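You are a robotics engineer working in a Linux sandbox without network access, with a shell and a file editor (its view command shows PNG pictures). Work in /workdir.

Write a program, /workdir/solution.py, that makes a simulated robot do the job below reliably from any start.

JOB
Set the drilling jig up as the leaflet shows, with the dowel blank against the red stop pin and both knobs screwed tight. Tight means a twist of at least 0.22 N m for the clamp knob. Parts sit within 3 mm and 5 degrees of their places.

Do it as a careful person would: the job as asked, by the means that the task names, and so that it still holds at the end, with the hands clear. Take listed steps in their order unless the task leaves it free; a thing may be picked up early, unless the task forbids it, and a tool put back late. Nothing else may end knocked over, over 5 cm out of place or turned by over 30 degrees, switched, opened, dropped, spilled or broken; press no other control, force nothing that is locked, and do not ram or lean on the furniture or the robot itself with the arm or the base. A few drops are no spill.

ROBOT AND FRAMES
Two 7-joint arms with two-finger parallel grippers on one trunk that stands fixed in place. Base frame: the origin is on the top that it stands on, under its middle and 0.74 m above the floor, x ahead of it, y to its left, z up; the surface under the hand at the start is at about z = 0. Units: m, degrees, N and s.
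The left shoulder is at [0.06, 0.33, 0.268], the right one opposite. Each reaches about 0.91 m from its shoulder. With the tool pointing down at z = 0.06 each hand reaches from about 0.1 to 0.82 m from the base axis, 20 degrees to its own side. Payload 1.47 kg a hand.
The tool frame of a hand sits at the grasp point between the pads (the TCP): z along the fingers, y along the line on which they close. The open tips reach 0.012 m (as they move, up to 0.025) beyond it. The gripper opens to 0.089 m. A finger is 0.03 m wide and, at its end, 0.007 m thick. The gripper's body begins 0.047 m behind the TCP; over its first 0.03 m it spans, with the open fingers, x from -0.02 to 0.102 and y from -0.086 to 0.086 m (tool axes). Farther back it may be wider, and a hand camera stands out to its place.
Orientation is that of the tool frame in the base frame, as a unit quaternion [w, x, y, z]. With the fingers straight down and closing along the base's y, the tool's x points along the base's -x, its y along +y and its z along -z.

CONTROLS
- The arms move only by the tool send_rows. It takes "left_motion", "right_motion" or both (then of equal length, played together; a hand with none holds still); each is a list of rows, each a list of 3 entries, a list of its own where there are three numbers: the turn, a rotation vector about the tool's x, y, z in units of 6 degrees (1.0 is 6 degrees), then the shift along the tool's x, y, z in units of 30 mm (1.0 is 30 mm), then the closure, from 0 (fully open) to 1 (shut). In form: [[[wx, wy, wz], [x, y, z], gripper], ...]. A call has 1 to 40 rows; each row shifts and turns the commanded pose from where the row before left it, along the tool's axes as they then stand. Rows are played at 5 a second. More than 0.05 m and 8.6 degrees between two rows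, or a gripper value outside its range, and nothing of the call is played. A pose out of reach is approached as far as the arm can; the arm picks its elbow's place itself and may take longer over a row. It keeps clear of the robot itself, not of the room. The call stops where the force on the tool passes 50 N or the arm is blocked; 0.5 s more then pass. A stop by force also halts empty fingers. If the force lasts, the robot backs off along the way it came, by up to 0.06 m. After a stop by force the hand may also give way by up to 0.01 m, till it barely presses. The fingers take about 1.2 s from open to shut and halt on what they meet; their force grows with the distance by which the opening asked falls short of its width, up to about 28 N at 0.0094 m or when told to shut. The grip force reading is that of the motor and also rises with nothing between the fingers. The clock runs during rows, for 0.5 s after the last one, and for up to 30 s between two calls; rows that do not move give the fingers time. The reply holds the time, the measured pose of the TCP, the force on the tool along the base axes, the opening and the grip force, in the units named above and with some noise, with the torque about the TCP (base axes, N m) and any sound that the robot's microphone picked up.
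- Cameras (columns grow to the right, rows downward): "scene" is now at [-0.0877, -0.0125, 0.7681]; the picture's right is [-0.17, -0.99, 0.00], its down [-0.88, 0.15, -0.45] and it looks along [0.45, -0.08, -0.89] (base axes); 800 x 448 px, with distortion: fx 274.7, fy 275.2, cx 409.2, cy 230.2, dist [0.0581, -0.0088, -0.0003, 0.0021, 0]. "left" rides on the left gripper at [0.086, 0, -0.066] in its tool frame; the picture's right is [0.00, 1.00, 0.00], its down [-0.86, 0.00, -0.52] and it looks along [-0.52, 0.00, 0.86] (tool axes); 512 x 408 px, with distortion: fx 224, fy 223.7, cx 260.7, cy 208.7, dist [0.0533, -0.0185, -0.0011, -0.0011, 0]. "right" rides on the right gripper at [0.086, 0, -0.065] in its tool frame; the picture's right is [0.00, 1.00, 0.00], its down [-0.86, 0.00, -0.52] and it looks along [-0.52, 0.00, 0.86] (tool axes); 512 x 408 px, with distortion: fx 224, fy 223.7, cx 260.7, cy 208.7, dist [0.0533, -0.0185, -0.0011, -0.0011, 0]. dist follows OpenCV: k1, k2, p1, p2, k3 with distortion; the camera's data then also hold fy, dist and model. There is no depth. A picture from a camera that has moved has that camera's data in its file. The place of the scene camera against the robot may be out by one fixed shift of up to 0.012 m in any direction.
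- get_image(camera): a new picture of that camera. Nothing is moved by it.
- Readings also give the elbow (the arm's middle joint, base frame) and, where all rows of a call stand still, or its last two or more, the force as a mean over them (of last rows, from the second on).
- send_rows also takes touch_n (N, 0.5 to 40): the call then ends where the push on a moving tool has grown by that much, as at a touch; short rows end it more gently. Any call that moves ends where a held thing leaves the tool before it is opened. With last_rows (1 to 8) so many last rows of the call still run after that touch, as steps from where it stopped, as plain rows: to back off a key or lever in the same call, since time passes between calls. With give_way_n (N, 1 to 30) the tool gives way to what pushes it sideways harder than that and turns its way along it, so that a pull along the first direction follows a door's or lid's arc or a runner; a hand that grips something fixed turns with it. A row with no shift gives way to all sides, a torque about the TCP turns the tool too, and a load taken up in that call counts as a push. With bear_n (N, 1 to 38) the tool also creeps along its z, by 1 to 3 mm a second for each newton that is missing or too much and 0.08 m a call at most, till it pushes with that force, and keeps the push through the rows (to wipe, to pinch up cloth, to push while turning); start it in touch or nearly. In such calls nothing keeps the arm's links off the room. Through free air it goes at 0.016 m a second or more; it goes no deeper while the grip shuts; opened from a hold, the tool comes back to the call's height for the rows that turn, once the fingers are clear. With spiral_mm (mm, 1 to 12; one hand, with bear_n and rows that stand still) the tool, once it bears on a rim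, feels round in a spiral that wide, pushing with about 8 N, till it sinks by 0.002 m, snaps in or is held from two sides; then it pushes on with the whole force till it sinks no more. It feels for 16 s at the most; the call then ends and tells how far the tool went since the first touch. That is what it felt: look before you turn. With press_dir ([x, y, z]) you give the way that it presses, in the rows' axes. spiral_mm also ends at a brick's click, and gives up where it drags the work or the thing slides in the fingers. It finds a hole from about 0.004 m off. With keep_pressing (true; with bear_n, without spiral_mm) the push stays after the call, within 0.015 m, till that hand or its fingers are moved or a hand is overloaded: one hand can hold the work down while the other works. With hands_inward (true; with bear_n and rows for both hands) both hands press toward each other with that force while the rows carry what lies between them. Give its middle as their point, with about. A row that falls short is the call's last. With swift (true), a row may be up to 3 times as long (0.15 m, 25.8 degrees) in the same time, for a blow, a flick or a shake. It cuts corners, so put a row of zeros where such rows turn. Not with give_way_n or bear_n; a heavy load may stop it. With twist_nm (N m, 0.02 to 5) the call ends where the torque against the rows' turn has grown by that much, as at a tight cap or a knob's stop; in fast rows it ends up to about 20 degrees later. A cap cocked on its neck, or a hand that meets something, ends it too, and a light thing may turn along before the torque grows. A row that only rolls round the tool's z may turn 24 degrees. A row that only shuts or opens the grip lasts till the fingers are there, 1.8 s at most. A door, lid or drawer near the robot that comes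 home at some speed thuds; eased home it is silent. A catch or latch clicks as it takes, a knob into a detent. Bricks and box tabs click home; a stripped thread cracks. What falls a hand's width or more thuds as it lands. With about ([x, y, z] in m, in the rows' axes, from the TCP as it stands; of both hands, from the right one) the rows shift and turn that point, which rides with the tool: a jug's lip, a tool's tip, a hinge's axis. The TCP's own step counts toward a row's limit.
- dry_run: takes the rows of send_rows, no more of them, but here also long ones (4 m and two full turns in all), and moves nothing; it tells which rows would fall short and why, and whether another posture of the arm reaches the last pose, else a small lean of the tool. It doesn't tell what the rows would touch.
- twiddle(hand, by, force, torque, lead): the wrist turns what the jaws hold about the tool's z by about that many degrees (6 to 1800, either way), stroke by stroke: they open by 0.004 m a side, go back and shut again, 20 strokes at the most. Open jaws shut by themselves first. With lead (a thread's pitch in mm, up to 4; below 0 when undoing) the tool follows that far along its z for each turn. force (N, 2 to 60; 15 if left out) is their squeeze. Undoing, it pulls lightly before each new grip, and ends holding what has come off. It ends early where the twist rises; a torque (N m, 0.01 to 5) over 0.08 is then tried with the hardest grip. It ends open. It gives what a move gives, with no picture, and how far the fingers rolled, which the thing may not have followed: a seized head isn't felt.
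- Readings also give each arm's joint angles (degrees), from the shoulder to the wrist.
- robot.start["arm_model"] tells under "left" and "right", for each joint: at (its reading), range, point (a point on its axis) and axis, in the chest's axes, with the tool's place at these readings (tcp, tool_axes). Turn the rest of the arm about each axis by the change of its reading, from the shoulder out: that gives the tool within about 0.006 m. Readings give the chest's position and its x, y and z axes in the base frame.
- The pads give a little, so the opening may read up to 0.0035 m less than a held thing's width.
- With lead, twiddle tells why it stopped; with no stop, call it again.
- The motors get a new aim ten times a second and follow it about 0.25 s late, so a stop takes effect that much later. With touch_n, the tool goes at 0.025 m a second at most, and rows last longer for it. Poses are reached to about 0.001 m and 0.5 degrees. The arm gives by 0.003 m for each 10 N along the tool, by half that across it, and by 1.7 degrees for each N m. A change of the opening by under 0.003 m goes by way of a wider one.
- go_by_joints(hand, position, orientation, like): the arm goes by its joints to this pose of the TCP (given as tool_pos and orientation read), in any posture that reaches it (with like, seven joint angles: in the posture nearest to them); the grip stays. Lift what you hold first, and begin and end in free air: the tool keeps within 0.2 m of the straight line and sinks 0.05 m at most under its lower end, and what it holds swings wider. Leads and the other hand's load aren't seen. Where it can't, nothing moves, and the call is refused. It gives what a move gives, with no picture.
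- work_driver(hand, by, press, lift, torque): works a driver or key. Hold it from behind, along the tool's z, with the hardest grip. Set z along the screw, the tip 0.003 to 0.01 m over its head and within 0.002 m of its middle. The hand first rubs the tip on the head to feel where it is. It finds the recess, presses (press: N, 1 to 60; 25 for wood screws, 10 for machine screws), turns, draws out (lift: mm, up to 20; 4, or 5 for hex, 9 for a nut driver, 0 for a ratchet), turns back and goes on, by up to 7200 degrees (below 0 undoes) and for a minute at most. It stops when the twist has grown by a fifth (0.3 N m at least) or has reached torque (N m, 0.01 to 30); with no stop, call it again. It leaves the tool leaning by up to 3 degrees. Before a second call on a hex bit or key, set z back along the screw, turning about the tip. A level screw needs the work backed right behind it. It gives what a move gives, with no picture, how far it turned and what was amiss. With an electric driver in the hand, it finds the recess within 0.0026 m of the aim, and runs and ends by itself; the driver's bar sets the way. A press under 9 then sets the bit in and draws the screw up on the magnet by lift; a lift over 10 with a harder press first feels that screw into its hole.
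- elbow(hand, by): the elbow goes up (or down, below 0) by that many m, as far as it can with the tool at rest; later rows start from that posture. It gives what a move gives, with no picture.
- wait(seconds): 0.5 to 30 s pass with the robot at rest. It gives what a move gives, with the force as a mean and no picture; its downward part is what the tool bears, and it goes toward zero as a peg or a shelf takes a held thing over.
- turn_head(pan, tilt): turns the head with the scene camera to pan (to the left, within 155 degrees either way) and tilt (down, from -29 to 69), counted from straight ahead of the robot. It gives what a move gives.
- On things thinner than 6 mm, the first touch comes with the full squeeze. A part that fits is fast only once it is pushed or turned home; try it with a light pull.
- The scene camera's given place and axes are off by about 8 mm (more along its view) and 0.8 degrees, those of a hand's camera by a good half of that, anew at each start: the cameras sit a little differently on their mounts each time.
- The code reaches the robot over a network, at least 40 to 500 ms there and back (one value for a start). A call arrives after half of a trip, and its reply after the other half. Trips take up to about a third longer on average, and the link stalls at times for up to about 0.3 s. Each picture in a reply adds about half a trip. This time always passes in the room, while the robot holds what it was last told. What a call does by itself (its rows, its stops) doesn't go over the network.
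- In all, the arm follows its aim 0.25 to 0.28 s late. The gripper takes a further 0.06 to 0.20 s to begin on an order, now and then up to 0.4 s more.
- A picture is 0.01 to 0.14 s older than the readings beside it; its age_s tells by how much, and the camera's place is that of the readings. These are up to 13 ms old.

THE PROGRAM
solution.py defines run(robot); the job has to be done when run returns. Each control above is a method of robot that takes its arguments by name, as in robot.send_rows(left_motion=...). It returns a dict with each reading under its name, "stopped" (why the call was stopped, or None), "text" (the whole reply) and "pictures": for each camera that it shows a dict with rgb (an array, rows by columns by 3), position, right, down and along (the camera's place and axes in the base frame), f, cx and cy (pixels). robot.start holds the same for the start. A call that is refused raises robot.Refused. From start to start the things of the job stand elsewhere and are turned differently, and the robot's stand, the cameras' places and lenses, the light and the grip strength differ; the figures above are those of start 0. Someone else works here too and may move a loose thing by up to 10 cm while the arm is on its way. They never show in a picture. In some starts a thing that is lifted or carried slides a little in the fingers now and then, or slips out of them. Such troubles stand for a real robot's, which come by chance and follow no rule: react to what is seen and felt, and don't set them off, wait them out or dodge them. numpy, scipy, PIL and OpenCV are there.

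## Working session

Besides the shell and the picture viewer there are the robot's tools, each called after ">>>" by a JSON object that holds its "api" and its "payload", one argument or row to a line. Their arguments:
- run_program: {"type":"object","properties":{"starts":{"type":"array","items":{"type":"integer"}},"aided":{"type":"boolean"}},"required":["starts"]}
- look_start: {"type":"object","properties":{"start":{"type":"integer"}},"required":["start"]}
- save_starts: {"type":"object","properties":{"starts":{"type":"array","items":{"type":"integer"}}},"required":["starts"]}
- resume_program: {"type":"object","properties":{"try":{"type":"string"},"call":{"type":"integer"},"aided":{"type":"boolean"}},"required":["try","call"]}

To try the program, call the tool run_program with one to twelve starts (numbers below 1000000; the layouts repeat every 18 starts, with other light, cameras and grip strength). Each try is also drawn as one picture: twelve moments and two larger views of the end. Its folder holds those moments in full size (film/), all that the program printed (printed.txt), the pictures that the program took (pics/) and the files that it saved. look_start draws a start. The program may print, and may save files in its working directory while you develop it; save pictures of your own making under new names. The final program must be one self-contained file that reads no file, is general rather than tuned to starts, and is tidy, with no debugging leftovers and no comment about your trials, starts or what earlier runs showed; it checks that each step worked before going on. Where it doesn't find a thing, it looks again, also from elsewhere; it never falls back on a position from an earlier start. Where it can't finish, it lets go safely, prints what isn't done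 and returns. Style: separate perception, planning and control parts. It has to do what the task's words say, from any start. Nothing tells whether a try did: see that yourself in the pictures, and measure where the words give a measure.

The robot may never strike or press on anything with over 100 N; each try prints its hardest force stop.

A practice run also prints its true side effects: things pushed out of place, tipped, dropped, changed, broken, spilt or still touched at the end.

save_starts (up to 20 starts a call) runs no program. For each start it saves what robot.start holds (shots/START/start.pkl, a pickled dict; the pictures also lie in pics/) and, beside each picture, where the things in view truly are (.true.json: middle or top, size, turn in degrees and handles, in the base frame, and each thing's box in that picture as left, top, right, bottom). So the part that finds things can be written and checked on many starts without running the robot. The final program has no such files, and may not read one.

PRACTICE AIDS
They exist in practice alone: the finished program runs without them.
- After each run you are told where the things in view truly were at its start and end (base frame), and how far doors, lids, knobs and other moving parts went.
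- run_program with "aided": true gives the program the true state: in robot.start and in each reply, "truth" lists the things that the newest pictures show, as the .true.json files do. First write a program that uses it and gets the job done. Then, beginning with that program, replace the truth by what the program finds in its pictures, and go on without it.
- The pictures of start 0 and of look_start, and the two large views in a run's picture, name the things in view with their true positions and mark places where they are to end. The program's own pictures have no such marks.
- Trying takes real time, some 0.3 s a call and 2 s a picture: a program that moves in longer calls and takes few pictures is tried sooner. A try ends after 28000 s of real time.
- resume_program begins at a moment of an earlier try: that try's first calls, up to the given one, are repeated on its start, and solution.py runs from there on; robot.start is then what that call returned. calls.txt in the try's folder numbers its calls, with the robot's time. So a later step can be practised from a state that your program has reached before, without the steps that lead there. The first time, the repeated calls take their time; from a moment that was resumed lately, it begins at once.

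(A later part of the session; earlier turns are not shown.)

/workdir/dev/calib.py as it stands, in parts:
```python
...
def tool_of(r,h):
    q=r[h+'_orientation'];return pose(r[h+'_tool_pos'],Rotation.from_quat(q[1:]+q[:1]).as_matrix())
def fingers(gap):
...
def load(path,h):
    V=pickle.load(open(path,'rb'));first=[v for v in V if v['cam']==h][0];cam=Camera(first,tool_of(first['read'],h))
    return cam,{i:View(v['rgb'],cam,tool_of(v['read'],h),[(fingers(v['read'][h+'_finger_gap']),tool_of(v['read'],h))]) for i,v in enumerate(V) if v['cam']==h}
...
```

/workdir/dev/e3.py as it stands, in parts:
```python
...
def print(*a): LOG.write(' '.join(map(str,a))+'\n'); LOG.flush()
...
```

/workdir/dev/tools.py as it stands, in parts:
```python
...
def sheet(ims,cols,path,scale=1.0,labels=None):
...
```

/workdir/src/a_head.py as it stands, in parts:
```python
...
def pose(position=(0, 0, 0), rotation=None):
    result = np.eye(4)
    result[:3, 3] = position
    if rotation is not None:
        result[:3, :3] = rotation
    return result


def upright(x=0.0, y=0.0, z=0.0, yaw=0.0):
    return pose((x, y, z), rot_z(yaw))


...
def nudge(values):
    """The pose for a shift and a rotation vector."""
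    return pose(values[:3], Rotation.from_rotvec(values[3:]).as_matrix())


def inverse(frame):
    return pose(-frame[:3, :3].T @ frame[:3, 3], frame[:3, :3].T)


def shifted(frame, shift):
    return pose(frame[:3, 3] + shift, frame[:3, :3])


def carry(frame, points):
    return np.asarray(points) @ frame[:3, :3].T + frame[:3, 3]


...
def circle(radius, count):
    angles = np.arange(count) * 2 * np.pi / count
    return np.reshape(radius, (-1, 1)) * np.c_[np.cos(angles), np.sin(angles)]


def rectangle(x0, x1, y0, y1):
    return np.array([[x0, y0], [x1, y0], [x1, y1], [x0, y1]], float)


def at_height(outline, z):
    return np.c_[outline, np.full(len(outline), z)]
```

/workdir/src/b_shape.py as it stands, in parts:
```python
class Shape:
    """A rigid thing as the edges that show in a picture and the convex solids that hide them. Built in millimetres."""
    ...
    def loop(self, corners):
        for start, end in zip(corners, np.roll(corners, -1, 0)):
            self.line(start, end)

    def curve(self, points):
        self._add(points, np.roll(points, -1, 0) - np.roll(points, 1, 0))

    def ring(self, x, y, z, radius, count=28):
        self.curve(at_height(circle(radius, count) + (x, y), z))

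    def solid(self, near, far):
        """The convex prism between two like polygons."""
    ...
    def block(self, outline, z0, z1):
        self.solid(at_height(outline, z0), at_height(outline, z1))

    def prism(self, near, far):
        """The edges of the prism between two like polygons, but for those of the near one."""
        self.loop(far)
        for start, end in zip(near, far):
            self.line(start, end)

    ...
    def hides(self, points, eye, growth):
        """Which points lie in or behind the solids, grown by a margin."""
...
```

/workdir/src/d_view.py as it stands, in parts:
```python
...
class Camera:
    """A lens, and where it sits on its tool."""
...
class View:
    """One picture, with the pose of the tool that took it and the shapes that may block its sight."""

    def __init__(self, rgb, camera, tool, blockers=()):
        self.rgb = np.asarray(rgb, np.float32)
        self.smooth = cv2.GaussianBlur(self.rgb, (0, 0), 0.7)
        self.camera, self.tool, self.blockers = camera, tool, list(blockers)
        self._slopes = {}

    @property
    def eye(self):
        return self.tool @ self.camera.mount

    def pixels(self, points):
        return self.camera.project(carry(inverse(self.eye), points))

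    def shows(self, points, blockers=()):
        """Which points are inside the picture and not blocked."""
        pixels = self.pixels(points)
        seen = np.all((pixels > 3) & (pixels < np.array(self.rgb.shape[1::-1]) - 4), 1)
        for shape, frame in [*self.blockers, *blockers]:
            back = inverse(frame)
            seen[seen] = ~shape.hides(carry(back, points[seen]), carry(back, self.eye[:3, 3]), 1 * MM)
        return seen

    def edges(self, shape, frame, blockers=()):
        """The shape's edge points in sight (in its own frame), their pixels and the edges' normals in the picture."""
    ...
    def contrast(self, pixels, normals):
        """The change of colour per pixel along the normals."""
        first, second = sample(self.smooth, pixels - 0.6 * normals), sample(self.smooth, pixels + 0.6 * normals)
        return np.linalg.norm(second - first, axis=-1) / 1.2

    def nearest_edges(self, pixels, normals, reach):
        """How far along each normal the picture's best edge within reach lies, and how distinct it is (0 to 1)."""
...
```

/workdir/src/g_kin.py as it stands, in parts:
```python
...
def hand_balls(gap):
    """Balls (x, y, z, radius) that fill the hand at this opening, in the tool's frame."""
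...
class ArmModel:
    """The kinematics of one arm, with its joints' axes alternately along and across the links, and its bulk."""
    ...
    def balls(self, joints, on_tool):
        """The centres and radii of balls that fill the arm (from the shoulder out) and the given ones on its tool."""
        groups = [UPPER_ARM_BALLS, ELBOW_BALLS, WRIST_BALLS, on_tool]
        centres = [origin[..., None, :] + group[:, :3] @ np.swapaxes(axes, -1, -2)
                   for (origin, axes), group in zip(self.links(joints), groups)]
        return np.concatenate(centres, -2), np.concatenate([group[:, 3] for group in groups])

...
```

View /workdir/tmp/a.png

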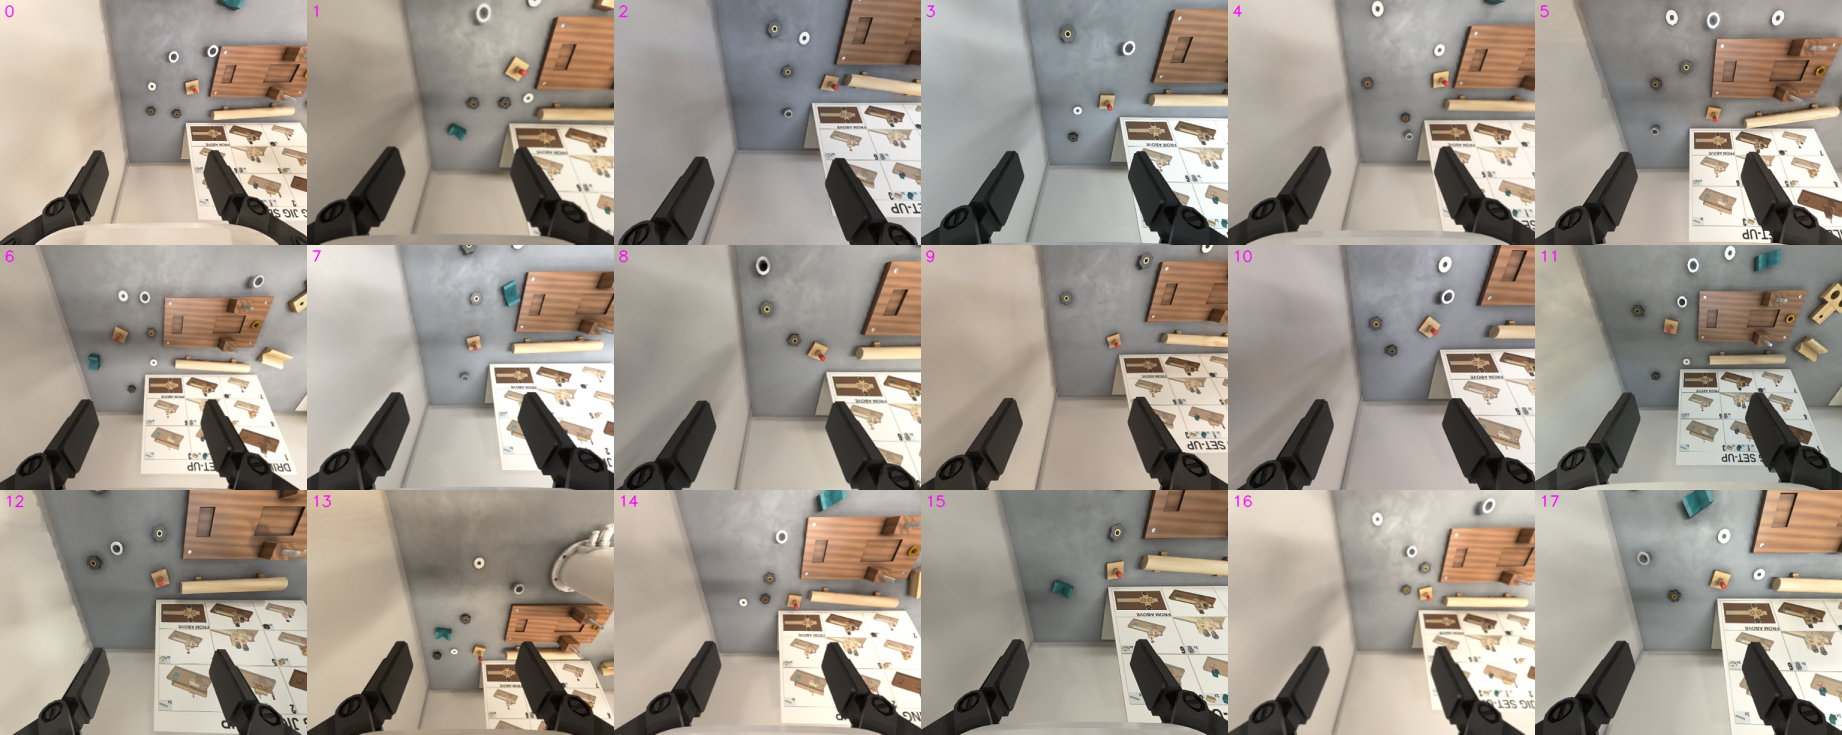

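View /workdir/tmp/b.png

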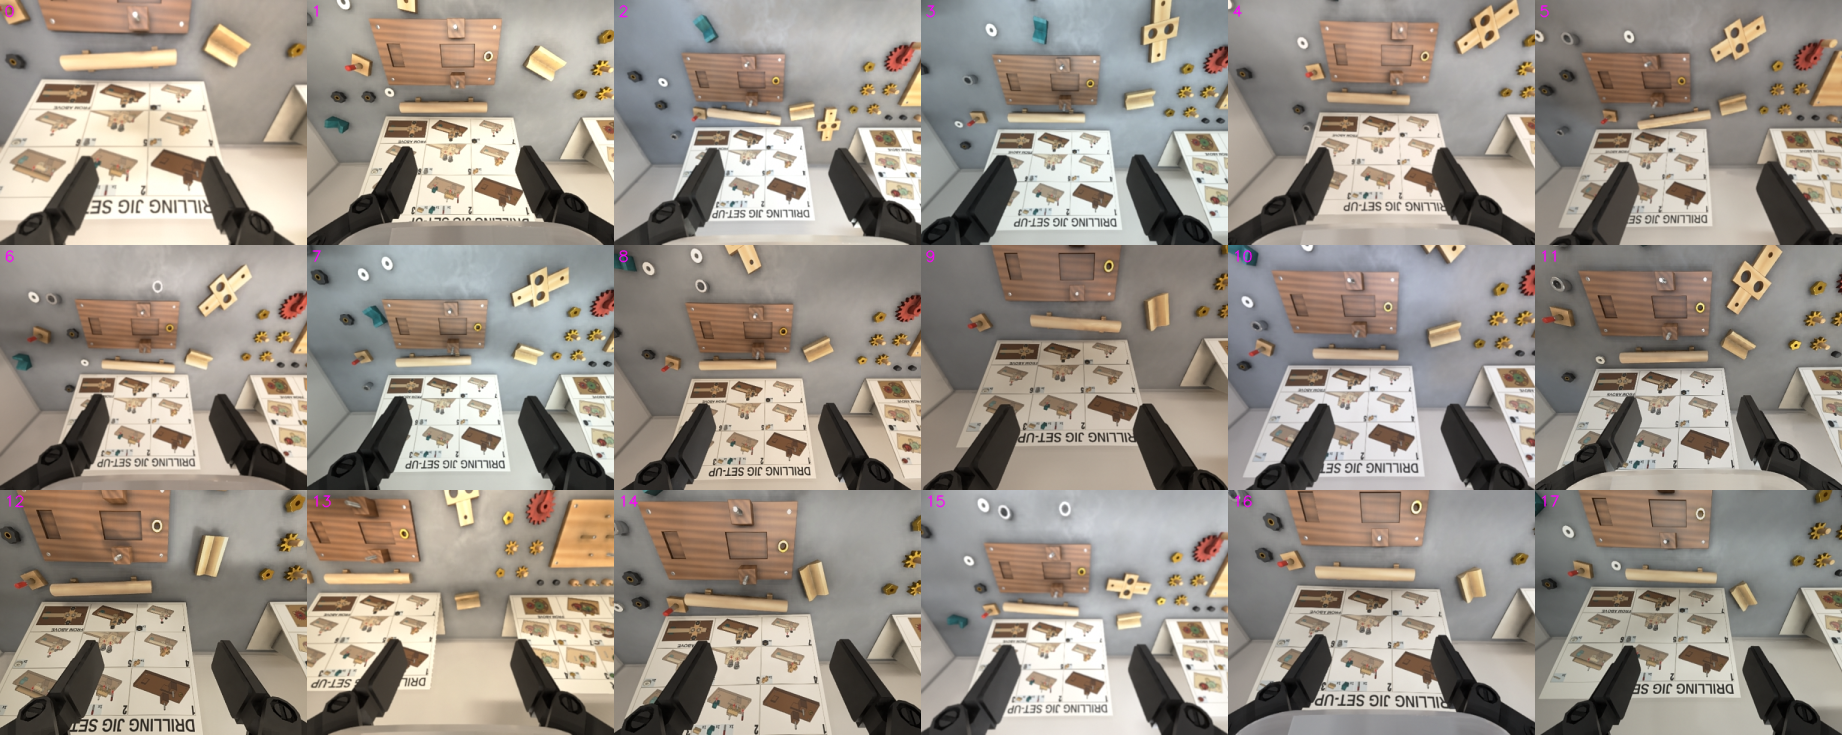

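```bash
cd /workdir && df -h . | tail -1; python3 - <<'E'
import pickle,numpy as np
s=pickle.load(open('shots/0/start.pkl','rb'))
print(s['arm_model']['right']['range'],s['arm_model']['left']['range'])
print({k:v for k,v in s['pictures']['right'].items() if k!='rgb'})
E
cut -c1-200 runs/004_start8/log.txt | head -60; ls runs/004_start8 runs/004_start8/pics | head -20; head -5 runs/004_start8/calls.txt | cut -c1-300
```

```text
/dev/vda        252G  1.5G   80G   2% /
[[-175.0, 175.0], [-116.0, 118.0], [-175.0, 175.0], [-3.0, 181.0], [-175.0, 175.0], [-95.0, 178.0], [-175.0, 175.0]] [[-175.0, 175.0], [-116.0, 118.0], [-175.0, 175.0], [-3.0, 181.0], [-175.0, 175.0], [-95.0, 178.0], [-175.0, 175.0]]
{'position': array([ 0.2605, -0.4058,  0.439 ]), 'right': array([-1.5e-03,  1.0e+00, -4.0e-04]), 'down': array([0.8566, 0.0015, 0.5161]), 'along': array([ 5.161e-01,  3.000e-04, -8.566e-01]), 'f': 224.0, 'cx': 260.7, 'cy': 208.7, 'fy': 223.7, 'dist': array([ 0.0533, -0.0185, -0.0011, -0.0011,  0.    ]), 'model': 'radial', 'age_s': 0.1}
go [0.33 0.3  0.3 ] [  6. -41.   0. 140.   0.  81.  96.] [  5. -41.   1. 140.   1.  81.  95.] err [ 0.2  0.1 -0.1] None 5.2 []
go [ 0.36 -0.25  0.3 ] [ 15. -33.  -0. 135.   0.  78. -75.] [ 14. -33.   1. 135.   1.  78. -76.] err [-0.2  0.2 -0.1] None 5.2 []
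go [ 0.34 -0.13  0.24] [ 36. -25.   0. 139.   0.  66.  36.] [ 36. -25.  -1. 139.  -0.  66.  36.] err [ 0.2  0.  -0.1] None 3.6 []
go [ 0.33 -0.07  0.15] [ 44. -12.  -0. 143.   0.  49.  44.] [ 39. -12.   5. 143.   1.  49.  43.] err [-0.4  0.3 -0.1] None 1.8 []
go [ 0.34 -0.1   0.15] [ 39. -14.   0. 146.   0.  49. -51.] [ 40. -14.  -1. 146.  -0.  48. -50.] err [-0.1  0.2  0.1] None 3.3 []
go [ 0.34 -0.13  0.18] [ 36. -21.  -0. 146.  -0.  55. -99.] [ 36. -21.  -0. 146.  -0.  55. -99.] err [ 0.  -0.1 -0.2] None 2.4 []
go [ 0.34 -0.2   0.18] [ 25. -29.  -0. 152.   0.  57. 115.] [ 24. -29.   1. 152.   0.  57. 114.] err [ 0.1  0.  -0.2] None 5.6 []
go [ 0.34 -0.13  0.16] [ 36. -19.  -0. 148.   0.  51.  81.] [ 35. -19.   0. 148.   0.  51.  80.] err [0.5 0.  0.1] None 2.1 []
go [ 0.34  -0.03   0.171] [ 63.  12.  -8. 112. -15.  82. -29.] [ 59.  12.  -3. 112. -16.  82. -28.] err [ 0.1  0.4 -0.1] None 3.6 []
go [ 0.27  -0.1    0.171] [ 75.  -7.   3. 143. 137. -46. 108.] [ 73.  -7.   5. 143. 138. -45. 108.] err [-0.1 -0.1 -0.4] None 5.4 []
go [ 0.34 -0.13  0.22] [  36.  -24.   -0.  142.   -0.   62. -144.] [  36.  -24.   -1.  142.   -0.   62. -144.] err [ 0.2  0.1 -0.2] None 6.3 []
go [ 0.34  -0.198  0.208] [ 14. -36.  -1. 155.  22.  59. -88.] [ 15. -36.  -2. 155.  22.  58. -88.] err [-0.3  0.  -0.4] None 2.6 []
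go [ 0.451 -0.383  0.2  ] [ -8. -12.  -0. 135.  -0.  58. -98.] [ -8. -12.  -0. 135.   1.  58. -98.] err [ 0.4 -0.7 -0.4] None 1.9 []
go [ 0.451 -0.383  0.1  ] [ -8.  -2.  -0. 143.  -0.  39. -98.] [ -8.  -2.  -0. 143.   0.  39. -98.] err [ 0.  -0.2 -0.1] None 1.3 []
go [ 0.451 -0.383  0.09 ] [  -8.   -1.    0.  143.    0.   37. -158.] [  -6.   -1.   -1.  143.    0.   37. -158.] err [-0.6  0.3 -0.2] None 2.6 []
go [ 0.438 -0.361  0.094] [  2.  -8.   0. 153. -47.  30. -77.] [ -0.  -8.   2. 153. -47.  30. -78.] err [-0.   0.2 -0.2] None 3.0 []
right move [ 0.4383 -0.3608  0.1942] err [-1.   0.4 -1.1] ang 0.27 stopped None t 76.9 J [4.6, -22.2, 0.9, 149.2, -31.4, 46.4, -94.0] pics []
go [ 0.419 -0.448  0.2  ] [ -18.  -16.   -0.  138.   -0.   58. -108.] [ -18.  -16.    0.  138.    0.   58. -108.] err [-0.1  0.   0. ] None 1.6 []
go [ 0.419 -0.448  0.069] [ -18.   -0.   -0.  147.   -0.   33. -108.] [ -18.    0.   -1.  147.    0.   33. -109.] err [ 0.2  0.  -0.5] None 1.5 []
go [ 0.419 -0.448  0.059] [ -98.    7.   78.  147.  -14.   32. -158.] [ -97.    7.   77.  147.  -13.   32. -159.] err [ 0.1  0.6 -0.1] None 3.0 []
go [ 0.406 -0.426  0.063] [-44.  -7.  30. 160. -58.  17. -78.] [-42.  -7.  29. 160. -58.  17. -78.] err [-0.2  0.6  0. ] None 3.1 []
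right move [ 0.4062 -0.4256  0.1633] err [-2.1 -0.3  0.4] ang 0.25 stopped None t 92.6 J [-22.7, -27.6, 15.5, 159.7, -22.9, 33.3, -110.2] pics []
REFUSED it found no way there; nothing moved [ -31.  -36.   43.  145. -154.  -65.   84.]
REFUSED it found no way there; nothing moved [ 102.  -21.  -56.  154.  153.  -42. -111.]
go [ 0.224 -0.219  0.086] [ -37.  -20.   58.  154. -153.  -39.  119.] [ -39.  -21.   60.  155. -151.  -40.  116.] err [ 0.  -0.1 -0.2] None 6.4 []
go [ 0.236 -0.212  0.095] [ 35. -33.  -2. 169.  -0.  54.   4.] [ 34. -33.  -1. 169.  -0.  54.   3.] err [-0.5  0.1 -0.1] None 4.4 []
right move [ 0.2363 -0.2121  0.1944] err [-0.2  1.5 -0. ] ang 0.36 stopped None t 107.7 J [34.1, -43.9, -0.6, 157.3, 0.3, 76.4, 3.5] pics []
REFUSED it found no way there; nothing moved [ -63.  -45.   31.  161. -155.  -62.  128.]
right move [ 0.19  -0.346  0.06 ] err [13.6 41.9 49.5] ang 10.38 stopped stopped in row 8 (right hand): the arm was blocked (forearm on something outside); the commanded pose is now the measured one t
right move [ 0.19  -0.346  0.16 ] err [ 1.2  1.1 -1.6] ang 0.53 stopped None t 113.7 J [20.5, -91.1, -23.4, 176.9, -23.2, 94.1, 18.8] pics []
REFUSED it found no way there; nothing moved [ -63.  -45.   31.  161. -155.  -62.   78.]
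right move [ 0.19  -0.346  0.06 ] err [-1.9 -2.9 61.8] ang 32.28 stopped stopped in row 4 (right hand): the arm was blocked; the commanded pose is now the measured one t 115.8 J [28.2, -102.8, -40.5, 
right move [ 0.19  -0.346  0.16 ] err [ -2.2  -3.5 -37.3] ang 31.36 stopped stopped in row 2 (right hand): the arm was blocked (forearm on something outside); the commanded pose is now the measured on
REFUSED it found no way there; nothing moved [ -89.  -44.   33.  160. -155.  -61.  111.]
right move [ 0.177 -0.403  0.06 ] err [ 9.3 52.  60.8] ang 26.08 stopped stopped in row 2 (right hand): the arm was blocked (forearm on something outside); the commanded pose is now the measured one t
right move [ 0.177 -0.403  0.16 ] err [  8.1  44.9 -33. ] ang 22.5 stopped None t 122.5 J [27.3, -103.4, -39.5, 180.5, -39.9, 103.8, 13.0] pics []
REFUSED it found no way there; nothing moved [ -89.  -44.   33.  160. -155.  -61.   83.]
right move [ 0.177 -0.403  0.06 ] err [ 7.  41.3 61.7] ang 5.54 stopped stopped in row 2 (right hand): the arm was blocked; the commanded pose is now the measured one t 124.0 J [27.5, -105.4, -42.6, 1
right move [ 0.177 -0.403  0.16 ] err [  5.6  35.5 -32.7] ang 5.01 stopped stopped in row 2 (right hand): the arm was blocked (forearm on something outside); the commanded pose is now the measured one
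go [ 0.3  -0.3   0.25] [  7. -49.  -0. 152.  -0.  77.   7.] [  7. -48.   0. 152.   0.  77.   7.] err [ 0.1  0.3 -0.2] None 2.1 []
go [0.33 0.   0.2 ] [ 51.  -6.   0. 129.   0.  58. -39.] [ 48.  -7.   3. 129.   0.  57. -40.] err [ 0.3 -1.2 -0.2] None 2.6 []
go [0.33 0.27 0.2 ] [-32. -19.   3. 153.  50.  87.  38.] [-31. -19.   2. 153.  49.  87.  39.] err [ 0.4 -0.3  0.3] None 2.1 []
0 0.0886 0.2
0.4 0.0528 0.0
0.66 0.03 0.0
0.87 0.0121 0.0
1 0.0002 23.2
go [0.33 0.   0.2 ] [ 51.  -6.  -0. 129.  -0.  58.  51.] [ 50.  -6.   1. 129.   0.  58.  50.] err [ 0.1 -0.2  0.2] None 3.6 []
runs/004_start8:
calls.txt
film
film.png
log.txt
pics
printed.txt
solution.py
views.pkl

runs/004_start8/pics:
000_left.json
000_left.png
000_right.json
000_right.png
000_scene.json
000_scene.png
007_right.json
007_right.png
011_right.json
1 5.2 s go_by_joints
2 6.4 s send_rows
3 11.6 s go_by_joints
4 12.7 s send_rows
5 13.0 s get_image
```

```bash
cd /workdir && cat > tmp/t.py <<'E'
exec(open('dev/calib.py').read())
c8,V8=load('runs/004_start8/views.pkl','right')
cr,VR=load('runs/003_start12/views.pkl','right');cl,VL=load('runs/003_start12/views.pkl','left')
Q,fr,c8.mount,cr.mount,cl.mount=pickle.load(open('tmp/c1.pkl','rb'))
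def crop(v,p,r=45,g=1.0):
    c=v.pixels(np.array([p]))[0];im=cv2.getRectSubPix(v.rgb,(2*r,2*r),tuple(map(float,c)))
    return cv2.resize((255*(im/255)**g).astype(np.uint8),(320,320),interpolation=cv2.INTER_CUBIC)
ims=[crop(V8[i],(0.419,-0.448,0.009),40,0.6) for i in (14,16)]+[crop(V8[i],(0.224,-0.219,0.016),40) for i in (18,19)]+[crop(V8[i],(0.451,-0.383,0.03),60) for i in (11,13)]
ims+=[crop(V8[19],(0.164,-0.222,0.004),35),crop(V8[23],(0.177,-0.403,0.015),50),crop(VL[1],(0.346,0.218,0.015),90),crop(VL[5],(0.186,0.214,0.015),110),crop(V8[3],(0.335,-0.01,0.02),50),crop(V8[8],(0.39,-0.084,0.08),50)]
sheet(ims,4,'tmp/a.png')
E
python3 tmp/t.py
```

```text
(no output)
```

View /workdir/tmp/a.png

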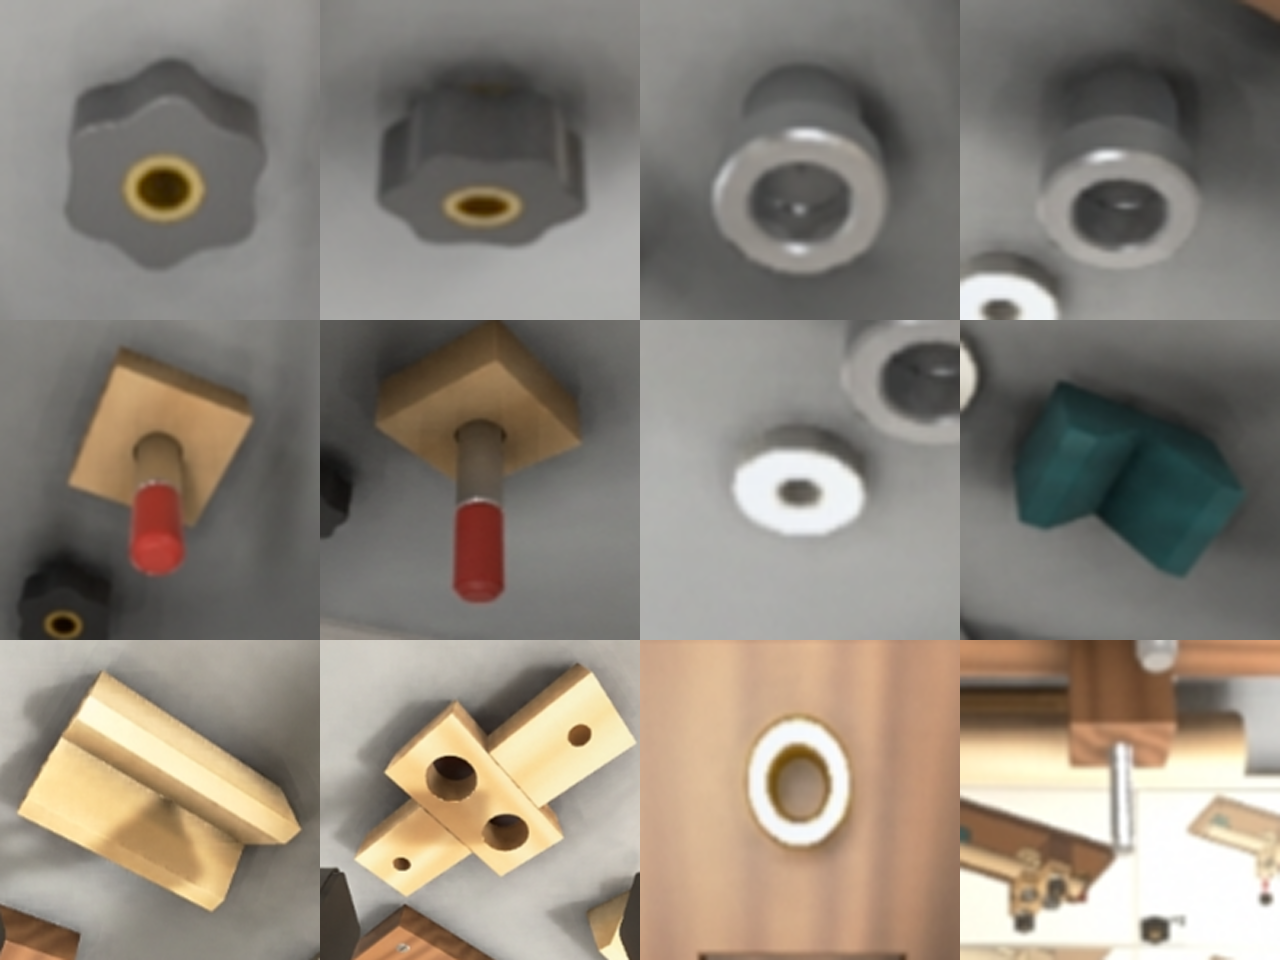

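```bash
cd /workdir && cat > src/c_parts.py <<'E'


# The jig's frame has its origin on the table under the base's middle, and x toward the cradle's end.
PLATE_TOP, POCKET_FLOOR, POST_TOP, STUD_TOP, SOCKET_TOP = 17.75, 12.0, 60.65, 100.2, 26.4
CLAMP_X, STUD_Y, BUSHING_X, CRADLE_X, SOCKET_X = -46.3, 52.9, 19.0, 107.2, -122.3


def base_shape():
    shape, plate = Shape(5), rectangle(-147, 147, -71.5, 71.5)
    shape.prism(at_height(plate, 0), at_height(plate, PLATE_TOP))
    shape.block(plate, 0, PLATE_TOP)
    for x, half in ((CLAMP_X, 42.7), (CRADLE_X, 15.6)):
        shape.loop(at_height(rectangle(x - half, x + half, -25.6, 25.6), PLATE_TOP))
    for side in (1, -1):
        post = rectangle(-17.6, 17.6, -15.7, 15.7) + (CLAMP_X, side * STUD_Y)
        shape.prism(at_height(post, PLATE_TOP), at_height(post, POST_TOP))
        shape.block(post, PLATE_TOP, POST_TOP)
        shape.rod((CLAMP_X, side * STUD_Y, POST_TOP), (CLAMP_X, side * STUD_Y, STUD_TOP - 0.5), 3.9)
        shape.ring(CLAMP_X, side * STUD_Y, STUD_TOP, 3.0, 12)
        for end in (1, -1):
            shape.ring(end * 132.2, side * 56.9, 18.1, 4.1, 12)
    shape.ring(SOCKET_X, 0, SOCKET_TOP, 10.7)
    shape.ring(SOCKET_X, 0, SOCKET_TOP, 6.45, 20)
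    shape.block(circle(10.7, 12) + (SOCKET_X, 0), PLATE_TOP, SOCKET_TOP)
    return shape


def vee_shape(half_length):
    shape = Shape()
    profile = np.array([(-24.9, 0), (24.9, 0), (24.9, 28.8), (17.2, 28.8), (0, 11.7), (-17.2, 28.8), (-24.9, 28.8)])
    flank = np.array([(-2, 0), (24.9, 0), (24.9, 28.8), (17.2, 28.8), (-2, 9.7)])

    def ends(outline):
        return [np.c_[np.full(len(outline), x), outline] for x in (-half_length, half_length)]

    shape.prism(*ends(profile))
    shape.loop(ends(profile)[0])
    for side in (1, -1):
        shape.solid(*ends(flank * (side, 1)))
    return shape


def bridge_shape():
    shape = Shape()
    half = np.array([(39.8, -20), (39.8, 20), (18, 20), (18, 68.8), (-18, 68.8), (-18, 20)])
    outline = np.vstack([half, -half])
    shape.prism(at_height(outline, 0), at_height(outline, 22))
    shape.block(rectangle(-39.8, 39.8, -20, 20), 0, 22)
    shape.block(rectangle(-18, 18, -68.8, 68.8), 0, 22)
    for side in (1, -1):
        shape.ring(side * BUSHING_X, 0, 22, 11.1)
        shape.ring(0, side * STUD_Y, 22, 4.4, 16)
    return shape


def knob_shape():
    shape = Shape()
    lobes = circle(15.33 + 1.36 * np.cos(6 * np.arange(48) * 2 * np.pi / 48), 48)
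    shape.curve(at_height(lobes, 17.6))
    shape.curve(at_height(lobes, 3))
    shape.ring(0, 0, 17.6, 6.1, 20)
    shape.ring(0, 0, 17.6, 4.0, 16)
    shape.block(lobes[::8], 3, 17.6)
    shape.block(circle(6.1, 8), 0, 3)
    return shape


def bushing_shape():
    shape = Shape()
    shape.rod((0, 0, 21), (0, 0, 30), 13.7)
    shape.rod((0, 0, 0), (0, 0, 21), 10.95)
    shape.ring(0, 0, 30, 13.7, 36)
    shape.ring(0, 0, 30.5, 8.15)
    shape.ring(0, 0, 21, 13.7)
    return shape


def washer_shape():
    shape = Shape()
    shape.ring(0, 0, 7.8, 13, 36)
    shape.ring(0, 0, 7.8, 4.3, 20)
    shape.block(circle(13, 16), 0, 7.8)
    return shape


def pin_shape():
    shape = Shape(2)
    shape.rod((0, 0, 36.5), (0, 0, 57), 5.9)
    shape.rod((0, 0, 0), (0, 0, 36.5), 5.9)
    shape.ring(0, 0, 57, 5.9, 20)
    shape.ring(0, 0, 36.5, 5.9, 20)
    return shape


def dowel_shape():
    shape = Shape(6)
    shape.rod((-127, 0, 16), (127, 0, 16), 16)
    for x in (-127, 127):
        shape.curve(np.c_[np.full(32, x), circle(16, 32) + (0, 16)])
    return shape


def box_shape(x, y, z):
    shape = Shape()
    shape.prism(*(at_height(rectangle(-x / 2, x / 2, -y / 2, y / 2), level) for level in (0, z)))
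    shape.block(rectangle(-x / 2, x / 2, -y / 2, y / 2), 0, z)
    return shape


def leaflet_shape():
    """A standing leaflet, from the middle of its foot, with x into its face."""
    shape = Shape(12)
    left, right = (np.array([(0, y, 0), (195, y, 0), (145, y, 265), (134, y, 265)], float) for y in (210, -210))
    shape.loop(np.array([left[0], left[3], right[3], right[0]]))
    shape.solid(left, right)
    return shape


def stand_shape():
    """The robot's own stand: its turntable, the plate on it and the pole that bears the head."""
    shape = Shape()
    shape.block(circle(64, 12) + (-5, 0), 0, 90)
    shape.block(rectangle(-60, 87, -32, 32), 0, 117)
    shape.rod((-10, 0, 110), (-160, 0, 740), 24)
    return shape


def finger_shape(gap):
    """The fingers and their links at this opening, in the tool's frame."""
    shape, half, tip = Shape(), gap / 2 / MM, tip_reach(gap) / MM
    for side in (1, -1):
        shape.block(rectangle(-15, 15, side * half, side * (half + 13)), tip - 50, tip)
        shape.block(rectangle(-16, 16, side * (half - 10), side * (half + 45)), -90, tip - 48)
    return shape


def tip_reach(gap):
    """How far the fingertips lie beyond the grasp point at this opening."""
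    return np.interp(gap, [0.0, 0.012, 0.03, 0.053, 0.07, 0.089], [0.025, 0.025, 0.0243, 0.0215, 0.018, 0.012])


BASE, LEAFLET, STAND = base_shape(), leaflet_shape(), stand_shape()
E
python3 - <<'E'
import re
s=open('/workdir/src/g_kin.py').read()
s=re.sub(r'def tip_reach.*?\n\n\n','',s,count=1,flags=re.S)
open('/workdir/src/g_kin.py','w').write(s)
s=open('/workdir/src/d_view.py').read()
s=s.replace('''    """One picture, with the pose of the tool that took it and the shapes that may block its sight."""

    def __init__(self, rgb, camera, tool, blockers=()):''','''    """One picture, with the pose of the tool that took it and the shapes and balls that may block its sight."""

    def __init__(self, rgb, camera, tool, blockers=(), balls=np.zeros((0, 4))):''')
s=s.replace('self.camera, self.tool, self.blockers = camera, tool, list(blockers)','self.camera, self.tool, self.blockers, self.balls = camera, tool, list(blockers), balls')
s=s.replace('''        pixels = self.pixels(points)
        seen = np.all((pixels > 3) & (pixels < np.array(self.rgb.shape[1::-1]) - 4), 1)
        for shape, frame in [*self.blockers, *blockers]:
            back = inverse(frame)
            seen[seen] = ~shape.hides(carry(back, points[seen]), carry(back, self.eye[:3, 3]), 1 * MM)
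        return seen
''','''        pixels, eye = self.pixels(points), self.eye[:3, 3]
        seen = np.all((pixels > 3) & (pixels < np.array(self.rgb.shape[1::-1]) - 4), 1)
        rays, centres = points[seen] - eye, self.balls[:, :3] - eye
        lengths = np.linalg.norm(rays, axis=1, keepdims=True)
        nearest = rays @ centres.T / lengths
        pierced = np.sum(centres ** 2, 1) - nearest ** 2 < self.balls[:, 3] ** 2
        seen[seen] = ~np.any(pierced & (nearest > 0) & (nearest < lengths), 1)
        for shape, frame in [*self.blockers, *blockers]:
            back = inverse(frame)
            seen[seen] = ~shape.hides(carry(back, points[seen]), carry(back, eye), 1 * MM)
        return seen
''')
open('/workdir/src/d_view.py','w').write(s)
E
cat > src/e_fit.py <<'E'


def fit_edges(views, shape, place, spread, reaches, blockers=()):
    """The values, starting from zero, for which place(values, view) lays the shape's edges on those of the pictures.

    spread is how far each value is expected to stray; the edges are sought within each of the reaches (px) in turn.
    """
    spread = np.maximum(spread, 1e-7)
    values = np.zeros(len(spread))
    for reach in reaches:
        matches = []
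        for view in views:
            points, pixels, normals = view.edges(shape, place(values, view), blockers)
            if len(points):
                offsets, distinct = view.nearest_edges(pixels, normals, reach)
                matches.append((view, points, pixels + offsets[:, None] * normals, normals, distinct))
        if not matches:
            break

        def misses(trial):
            return np.concatenate([np.sum((view.pixels(carry(place(trial, view), points)) - found) * normals, 1)
                                   for view, points, found, normals, _ in matches])

        miss = misses(values)
        slopes = np.stack([(misses(values + 0.01 * step) - miss) / 0.01 for step in np.diag(spread)], 1)
        trust = np.concatenate([match[4] for match in matches])
        change = np.zeros(len(spread))
        for scale in (1.0, 0.6, 0.4, 0.3, 0.3):
            weights = trust / (1 + ((miss + slopes @ change) / (scale * reach)) ** 2) ** 2
            change = -np.linalg.solve(slopes.T @ (weights[:, None] * slopes) + np.eye(len(spread)),
                                      slopes.T @ (weights * miss) + values / spread)
        values = values + change * spread
    return values


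def agreement(views, shape, frame, blockers=(), slack=1.5):
    """How well the pictures show the shape at this pose: near 0 for chance, near 1 where all its edges are there."""
    scores = []
    for view in views:
        _, pixels, normals = view.edges(shape, frame, blockers)
        if len(pixels):
            offsets, _ = view.nearest_edges(pixels, normals, slack)
            edginess = view.edginess(pixels + offsets[:, None] * normals, normals, 0.8)
            scores.extend(edginess * np.exp(-(offsets / slack) ** 2))
    return float(np.sum(scores) / max(len(scores), 0.5 * len(shape.points)))


def search(views, shape, frames, reach, step, blockers=(), keep=3):
    """The poses that best match the pictures among the frames, each slid over a level grid."""
    ticks = np.arange(-round(reach / step), round(reach / step) + 1) * step
    shifts = at_height(np.stack(np.meshgrid(ticks, ticks), -1).reshape(-1, 2), 0)
    found = []
    for frame in frames:
        total, count = np.zeros(len(shifts)), 0
        for view in views:
            points, _, normals = view.edges(shape, frame, blockers)
            some = slice(None, None, len(shape.points) // 150 + 1)
            if len(points):
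                distance = np.linalg.norm(frame[:3, 3] - view.eye[:3, 3])
                blur = float(np.clip(round(step * view.camera.focal[0] / distance) / 2, 1, 4))
                pixels = view.pixels(carry(frame, points[some]) + shifts[:, None])
                total += view.edginess(pixels, normals[some], blur).sum(1)
                count += pixels.shape[1]
        scores = total.reshape(len(ticks), -1) / (count + 20)
        peaks = np.flatnonzero(scores == ndimage.maximum_filter(scores, 3))
        found += [(scores.flat[peak], frame, shifts[peak]) for peak in peaks]
    return [shifted(frame, shift) for _, frame, shift in sorted(found, key=lambda item: -item[0])[:keep]]


def refine(views, shape, frame, spread, blockers=(), reaches=(4, 3, 2, 1.5)):
    """The pose near the frame that fits the pictures best, and its agreement.

    spread is how far it may stray along, and then about, the base frame's axes.
    """
    def place(values, _=None):
        return pose(frame[:3, 3] + values[:3], nudge(values)[:3, :3] @ frame[:3, :3])

    best = place(fit_edges(views, shape, place, spread, reaches, blockers))
    return best, agreement(views, shape, best, blockers)
E
cat > dev/env.py <<'E'
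import sys,glob,time,json;sys.path.insert(0,'dev')
from tools import sheet,pickle
for f in sorted(glob.glob('src/*.py')): exec(compile(open(f).read(),f,'exec'))
np.set_printoptions(precision=3,suppress=True,linewidth=170)
def tool_of(r,h):
    q=r[h+'_orientation'];return pose(r[h+'_tool_pos'],Rotation.from_quat(q[1:]+q[:1]).as_matrix())
def truth_of(i):
    T={}
    for c in ('scene','left','right'):
        for t in json.load(open(f'shots/{i%18}/pics/000_{c}.true.json'))['things']: T[(t['name'],tuple(t['centre']))]=t
    return list(T.values())
def draw(im,v,shape,frame,col=(0,255,0),blockers=(),scale=1,lo=(0,0)):
    for p in (v.edges(shape,frame,blockers)[1]-lo+0.5)*scale-0.5: cv2.circle(im,tuple((p*16).astype(int)),14,col,-1,cv2.LINE_AA,4)
def overlay(v,shape,frame,h=320,blockers=(),pad=14):
    px=v.pixels(carry(frame,shape.corners))
    lo=np.clip(px.min(0)-pad,0,(500,396)).astype(int);hi=np.maximum(px.max(0)+pad,lo+10).astype(int)
    im=v.rgb[lo[1]:hi[1],lo[0]:hi[0]].astype(np.uint8);scale=h/max(im.shape[:2])
    im=cv2.resize(im,None,fx=scale,fy=scale,interpolation=cv2.INTER_CUBIC);draw(im,v,shape,frame,blockers=blockers,scale=scale,lo=lo)
    return im
E
cat > tmp/t.py <<'E'
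exec(open('dev/env.py').read())
def start_views(s):
    out=[]
    M={h:ArmModel(s['arm_model'][h],np.array(s['chest position'])) for h in('left','right')}
    B={h:np.c_[M[h].balls(np.array(s[h+'_joint angles'])*DEG,hand_balls(0.089))] for h in M}
    for h in('left','right'):
        T=tool_of(s,h);o='left' if h=='right' else 'right'
        out.append(View(s['pictures'][h]['rgb'],Camera(s['pictures'][h],T),T,[(finger_shape(0.089),T)],np.vstack([B[o],B[h][:14]])))
    out.append(View(s['pictures']['scene']['rgb'],Camera(s['pictures']['scene'],np.eye(4)),np.eye(4),[],np.vstack(list(B.values()))))
    return out
import matplotlib;matplotlib.use('Agg')
E
python3 -c "import matplotlib" ; cat > tmp/t.py <<'E'
exec(open('dev/env.py').read())
def start_views(s):
    out=[]
    M={h:ArmModel(s['arm_model'][h],np.array(s['chest position'])) for h in('left','right')}
    B={h:np.c_[M[h].balls(np.array(s[h+'_joint angles'])*DEG,hand_balls(0.089))] for h in M}
    for h in('left','right'):
        T=tool_of(s,h);o='left' if h=='right' else 'right'
        out.append(View(s['pictures'][h]['rgb'],Camera(s['pictures'][h],T),T,[(finger_shape(0.089),T)],np.vstack([B[o],B[h][:14]])))
    out.append(View(s['pictures']['scene']['rgb'],Camera(s['pictures']['scene'],np.eye(4)),np.eye(4),[],np.vstack(list(B.values()))))
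    return out
ims=[]
for i in range(18):
    V=start_views(pickle.load(open(f'shots/{i}/start.pkl','rb')))
    ly=[t['centre'] for t in truth_of(i) if 'leaflet' in t['name']]
    line=f'{i} exp {ly[0][1]-0.453 if ly else 0:.3f}'
    for v in V[1:]:
        ys=np.arange(-0.40,-1.0,-0.002);xs=np.arange(0.1,0.6,0.005)
        P=at_height(np.stack(np.meshgrid(xs,ys),-1).reshape(-1,2),0)
        px=v.pixels(P);st=v.pixels(P+(1e-4,0,0))-px;n=st[:,::-1]*(1,-1)/np.linalg.norm(st,axis=1,keepdims=True)
        seen=v.shows(P).reshape(len(ys),-1)
        e=(v.contrast(px,n)).reshape(len(ys),-1)
        prof=np.array([np.percentile(a[b],35) if b.sum()>20 else 0 for a,b in zip(e,seen)])
        pk=[k for k in range(1,len(ys)-1) if prof[k]==prof[max(0,k-3):k+4].max() and prof[k]>1.5]
        line+=' | '+' '.join(f'{ys[k]:.3f}:{prof[k]:.1f}' for k in pk[:4])
    t=time.time()
    frames=[upright(x,y) for x in (0.40,0.52) for y in np.arange(-0.48,0.9,0.12)]
    c=search(V,LEAFLET,frames,0.06,0.006,keep=12)
    r=sorted([(lambda f:(f,agreement(V,LEAFLET,f,slack=5)))(refine(V,LEAFLET,f,[.01,.01,0,0,0,.02],reaches=(6,5,4))[0]) for f in c],key=lambda t:-t[1])
    print(line,'\n    ',(ly[0][0]-0.0965,ly[0][1]) if ly else '',' '.join(f'({f[0,3]:.3f},{f[1,3]:.3f}) {s:.2f}' for f,s in r[:6]),round(time.time()-t,1))
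E
python3 tmp/t.py
```

```text
0 exp -0.536 | -0.510:1.9 -0.528:10.3 -0.536:8.9 -0.546:13.8 | -0.528:2.3 -0.540:12.7 -0.558:13.3 
     (0.5095, -0.083) (0.512,-0.088) 0.73 (0.554,0.582) 0.59 (0.525,-0.097) 0.53 (0.546,-0.082) 0.51 (0.512,0.054) 0.41 (0.542,0.339) 0.41 0.5
1 exp -0.468 | -0.468:1.5 -0.490:8.4 | -0.468:2.2 -0.480:18.7 -0.498:7.8 
     (0.5145, -0.015) (0.535,0.637) 0.83 (0.535,0.637) 0.83 (0.518,-0.015) 0.65 (0.535,0.681) 0.57 (0.535,0.656) 0.52 (0.544,-0.017) 0.52 0.5
2 exp -0.511 | -0.518:1.5 -0.548:7.8 |  
     (0.5175, -0.058) (0.521,-0.054) 0.79 (0.521,-0.054) 0.79 (0.518,0.587) 0.74 (0.532,0.591) 0.73 (0.517,0.711) 0.60 (0.517,0.691) 0.57 0.5
3 exp -0.588 | -0.564:1.7 -0.578:6.8 -0.588:11.1 -0.598:7.5 |  
     (0.5135, -0.135) (0.528,0.522) 0.86 (0.530,0.527) 0.85 (0.517,-0.139) 0.77 (0.531,0.656) 0.66 (0.531,0.656) 0.65 (0.529,0.539) 0.60 0.5
4 exp -0.488 | -0.464:1.6 -0.478:5.0 -0.496:11.0 | -0.470:12.4 -0.488:9.2 
     (0.5165, -0.035) (0.551,0.632) 0.78 (0.550,0.632) 0.78 (0.531,-0.032) 0.70 (0.516,-0.054) 0.44 (0.551,0.679) 0.43 (0.517,0.106) 0.42 0.4
5 exp -0.585 | -0.564:1.7 -0.584:15.5 -0.600:12.9 | -0.440:8.7 
     (0.5205, -0.132) (0.532,0.550) 0.77 (0.531,-0.123) 0.58 (0.531,0.760) 0.57 (0.531,0.685) 0.56 (0.531,0.659) 0.56 (0.531,0.659) 0.56 0.5
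6 exp -0.485 | -0.466:1.7 -0.486:16.0 -0.502:5.1 | -0.480:13.2 -0.496:6.2 
     (0.5205, -0.032) (0.557,0.648) 0.69 (0.558,0.643) 0.68 (0.557,0.643) 0.68 (0.543,-0.027) 0.67 (0.518,-0.038) 0.59 (0.528,0.628) 0.58 0.5
7 exp -0.585 | -0.416:1.6 -0.432:1.5 -0.566:2.1 -0.588:8.7 | -0.550:1.8 -0.568:13.9 -0.584:6.4 
     (0.5205, -0.132) (0.531,-0.131) 0.76 (0.527,0.528) 0.73 (0.534,0.539) 0.73 (0.534,0.539) 0.73 (0.534,0.529) 0.70 (0.536,0.664) 0.56 0.5
8 exp -0.585 | -0.564:1.7 -0.578:8.5 -0.590:13.0 |  
     (0.5205, -0.132) (0.522,0.519) 0.84 (0.528,-0.138) 0.77 (0.519,0.645) 0.60 (0.519,0.630) 0.59 (0.519,0.676) 0.58 (0.520,0.557) 0.53 0.5
9 exp -0.485 | -0.468:1.7 -0.484:6.0 -0.504:18.7 |  
     (0.5205, -0.032) (0.533,-0.034) 0.53 (0.537,-0.049) 0.49 (0.555,-0.059) 0.48 (0.571,0.623) 0.48 (0.479,0.586) 0.47 (0.497,-0.044) 0.40 0.5
10 exp -0.485 | -0.460:1.8 -0.478:8.2 -0.492:14.1 | -0.464:2.6 -0.484:14.4 -0.502:8.5 
     (0.5205, -0.032) (0.527,0.637) 0.77 (0.528,-0.028) 0.70 (0.527,0.654) 0.63 (0.527,0.772) 0.61 (0.527,0.773) 0.61 (0.527,0.677) 0.52 0.5
11 exp -0.485 | -0.464:1.5 -0.482:9.3 -0.496:11.8 | -0.478:10.6 -0.492:11.0 
     (0.5205, -0.032) (0.518,0.619) 0.84 (0.525,-0.036) 0.73 (0.518,0.652) 0.62 (0.518,0.653) 0.59 (0.518,0.713) 0.55 (0.518,-0.048) 0.53 0.5
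12 exp -0.485 | -0.468:9.7 -0.482:18.1 | -0.482:2.5 -0.492:13.6 -0.512:21.7 
     (0.4704999999999999, -0.032) (0.480,0.612) 0.68 (0.483,-0.026) 0.68 (0.480,0.649) 0.61 (0.472,-0.028) 0.56 (0.480,0.656) 0.56 (0.480,0.740) 0.54 0.5
13 exp 0.000 | -0.416:3.2 -0.424:3.1 -0.436:2.4 -0.450:3.6 | -0.802:5.8 -0.898:2.2 
      (0.412,-0.341) 0.71 (0.410,0.331) 0.62 (0.418,0.332) 0.61 (0.517,0.613) 0.57 (0.515,0.350) 0.51 (0.408,0.320) 0.50 0.4
14 exp -0.481 | -0.460:1.9 -0.474:18.9 -0.490:6.6 | -0.498:15.1 -0.516:9.4 
     (0.5165, -0.028) (0.519,-0.027) 0.68 (0.519,-0.032) 0.65 (0.532,-0.031) 0.63 (0.533,0.614) 0.59 (0.532,0.654) 0.58 (0.532,0.654) 0.58 0.5
15 exp -0.535 | -0.528:12.0 -0.542:7.7 | -0.516:2.0 -0.530:9.8 -0.544:7.9 
     (0.5205, -0.082) (0.537,-0.078) 0.67 (0.520,-0.083) 0.67 (0.558,0.594) 0.64 (0.558,0.594) 0.63 (0.522,0.569) 0.62 (0.520,0.568) 0.60 0.5
16 exp -0.476 | -0.468:2.1 -0.492:12.7 | -0.474:1.7 -0.496:13.4 -0.512:7.9 
     (0.5175, -0.023) (0.523,-0.024) 0.68 (0.549,0.638) 0.65 (0.509,-0.026) 0.61 (0.562,0.643) 0.57 (0.518,0.625) 0.52 (0.457,0.600) 0.38 0.5
17 exp -0.585 | -0.580:21.4 -0.596:5.0 | -0.448:1.5 
     (0.5205, -0.132) (0.529,0.524) 0.86 (0.540,-0.130) 0.74 (0.526,-0.133) 0.74 (0.527,0.567) 0.51 (0.528,0.286) 0.48 (0.505,-0.137) 0.44 0.5Traceback (most recent call last):
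  File "<string>", line 1, in <module>
    import matplotlib
ModuleNotFoundError: No module named 'matplotlib'
```

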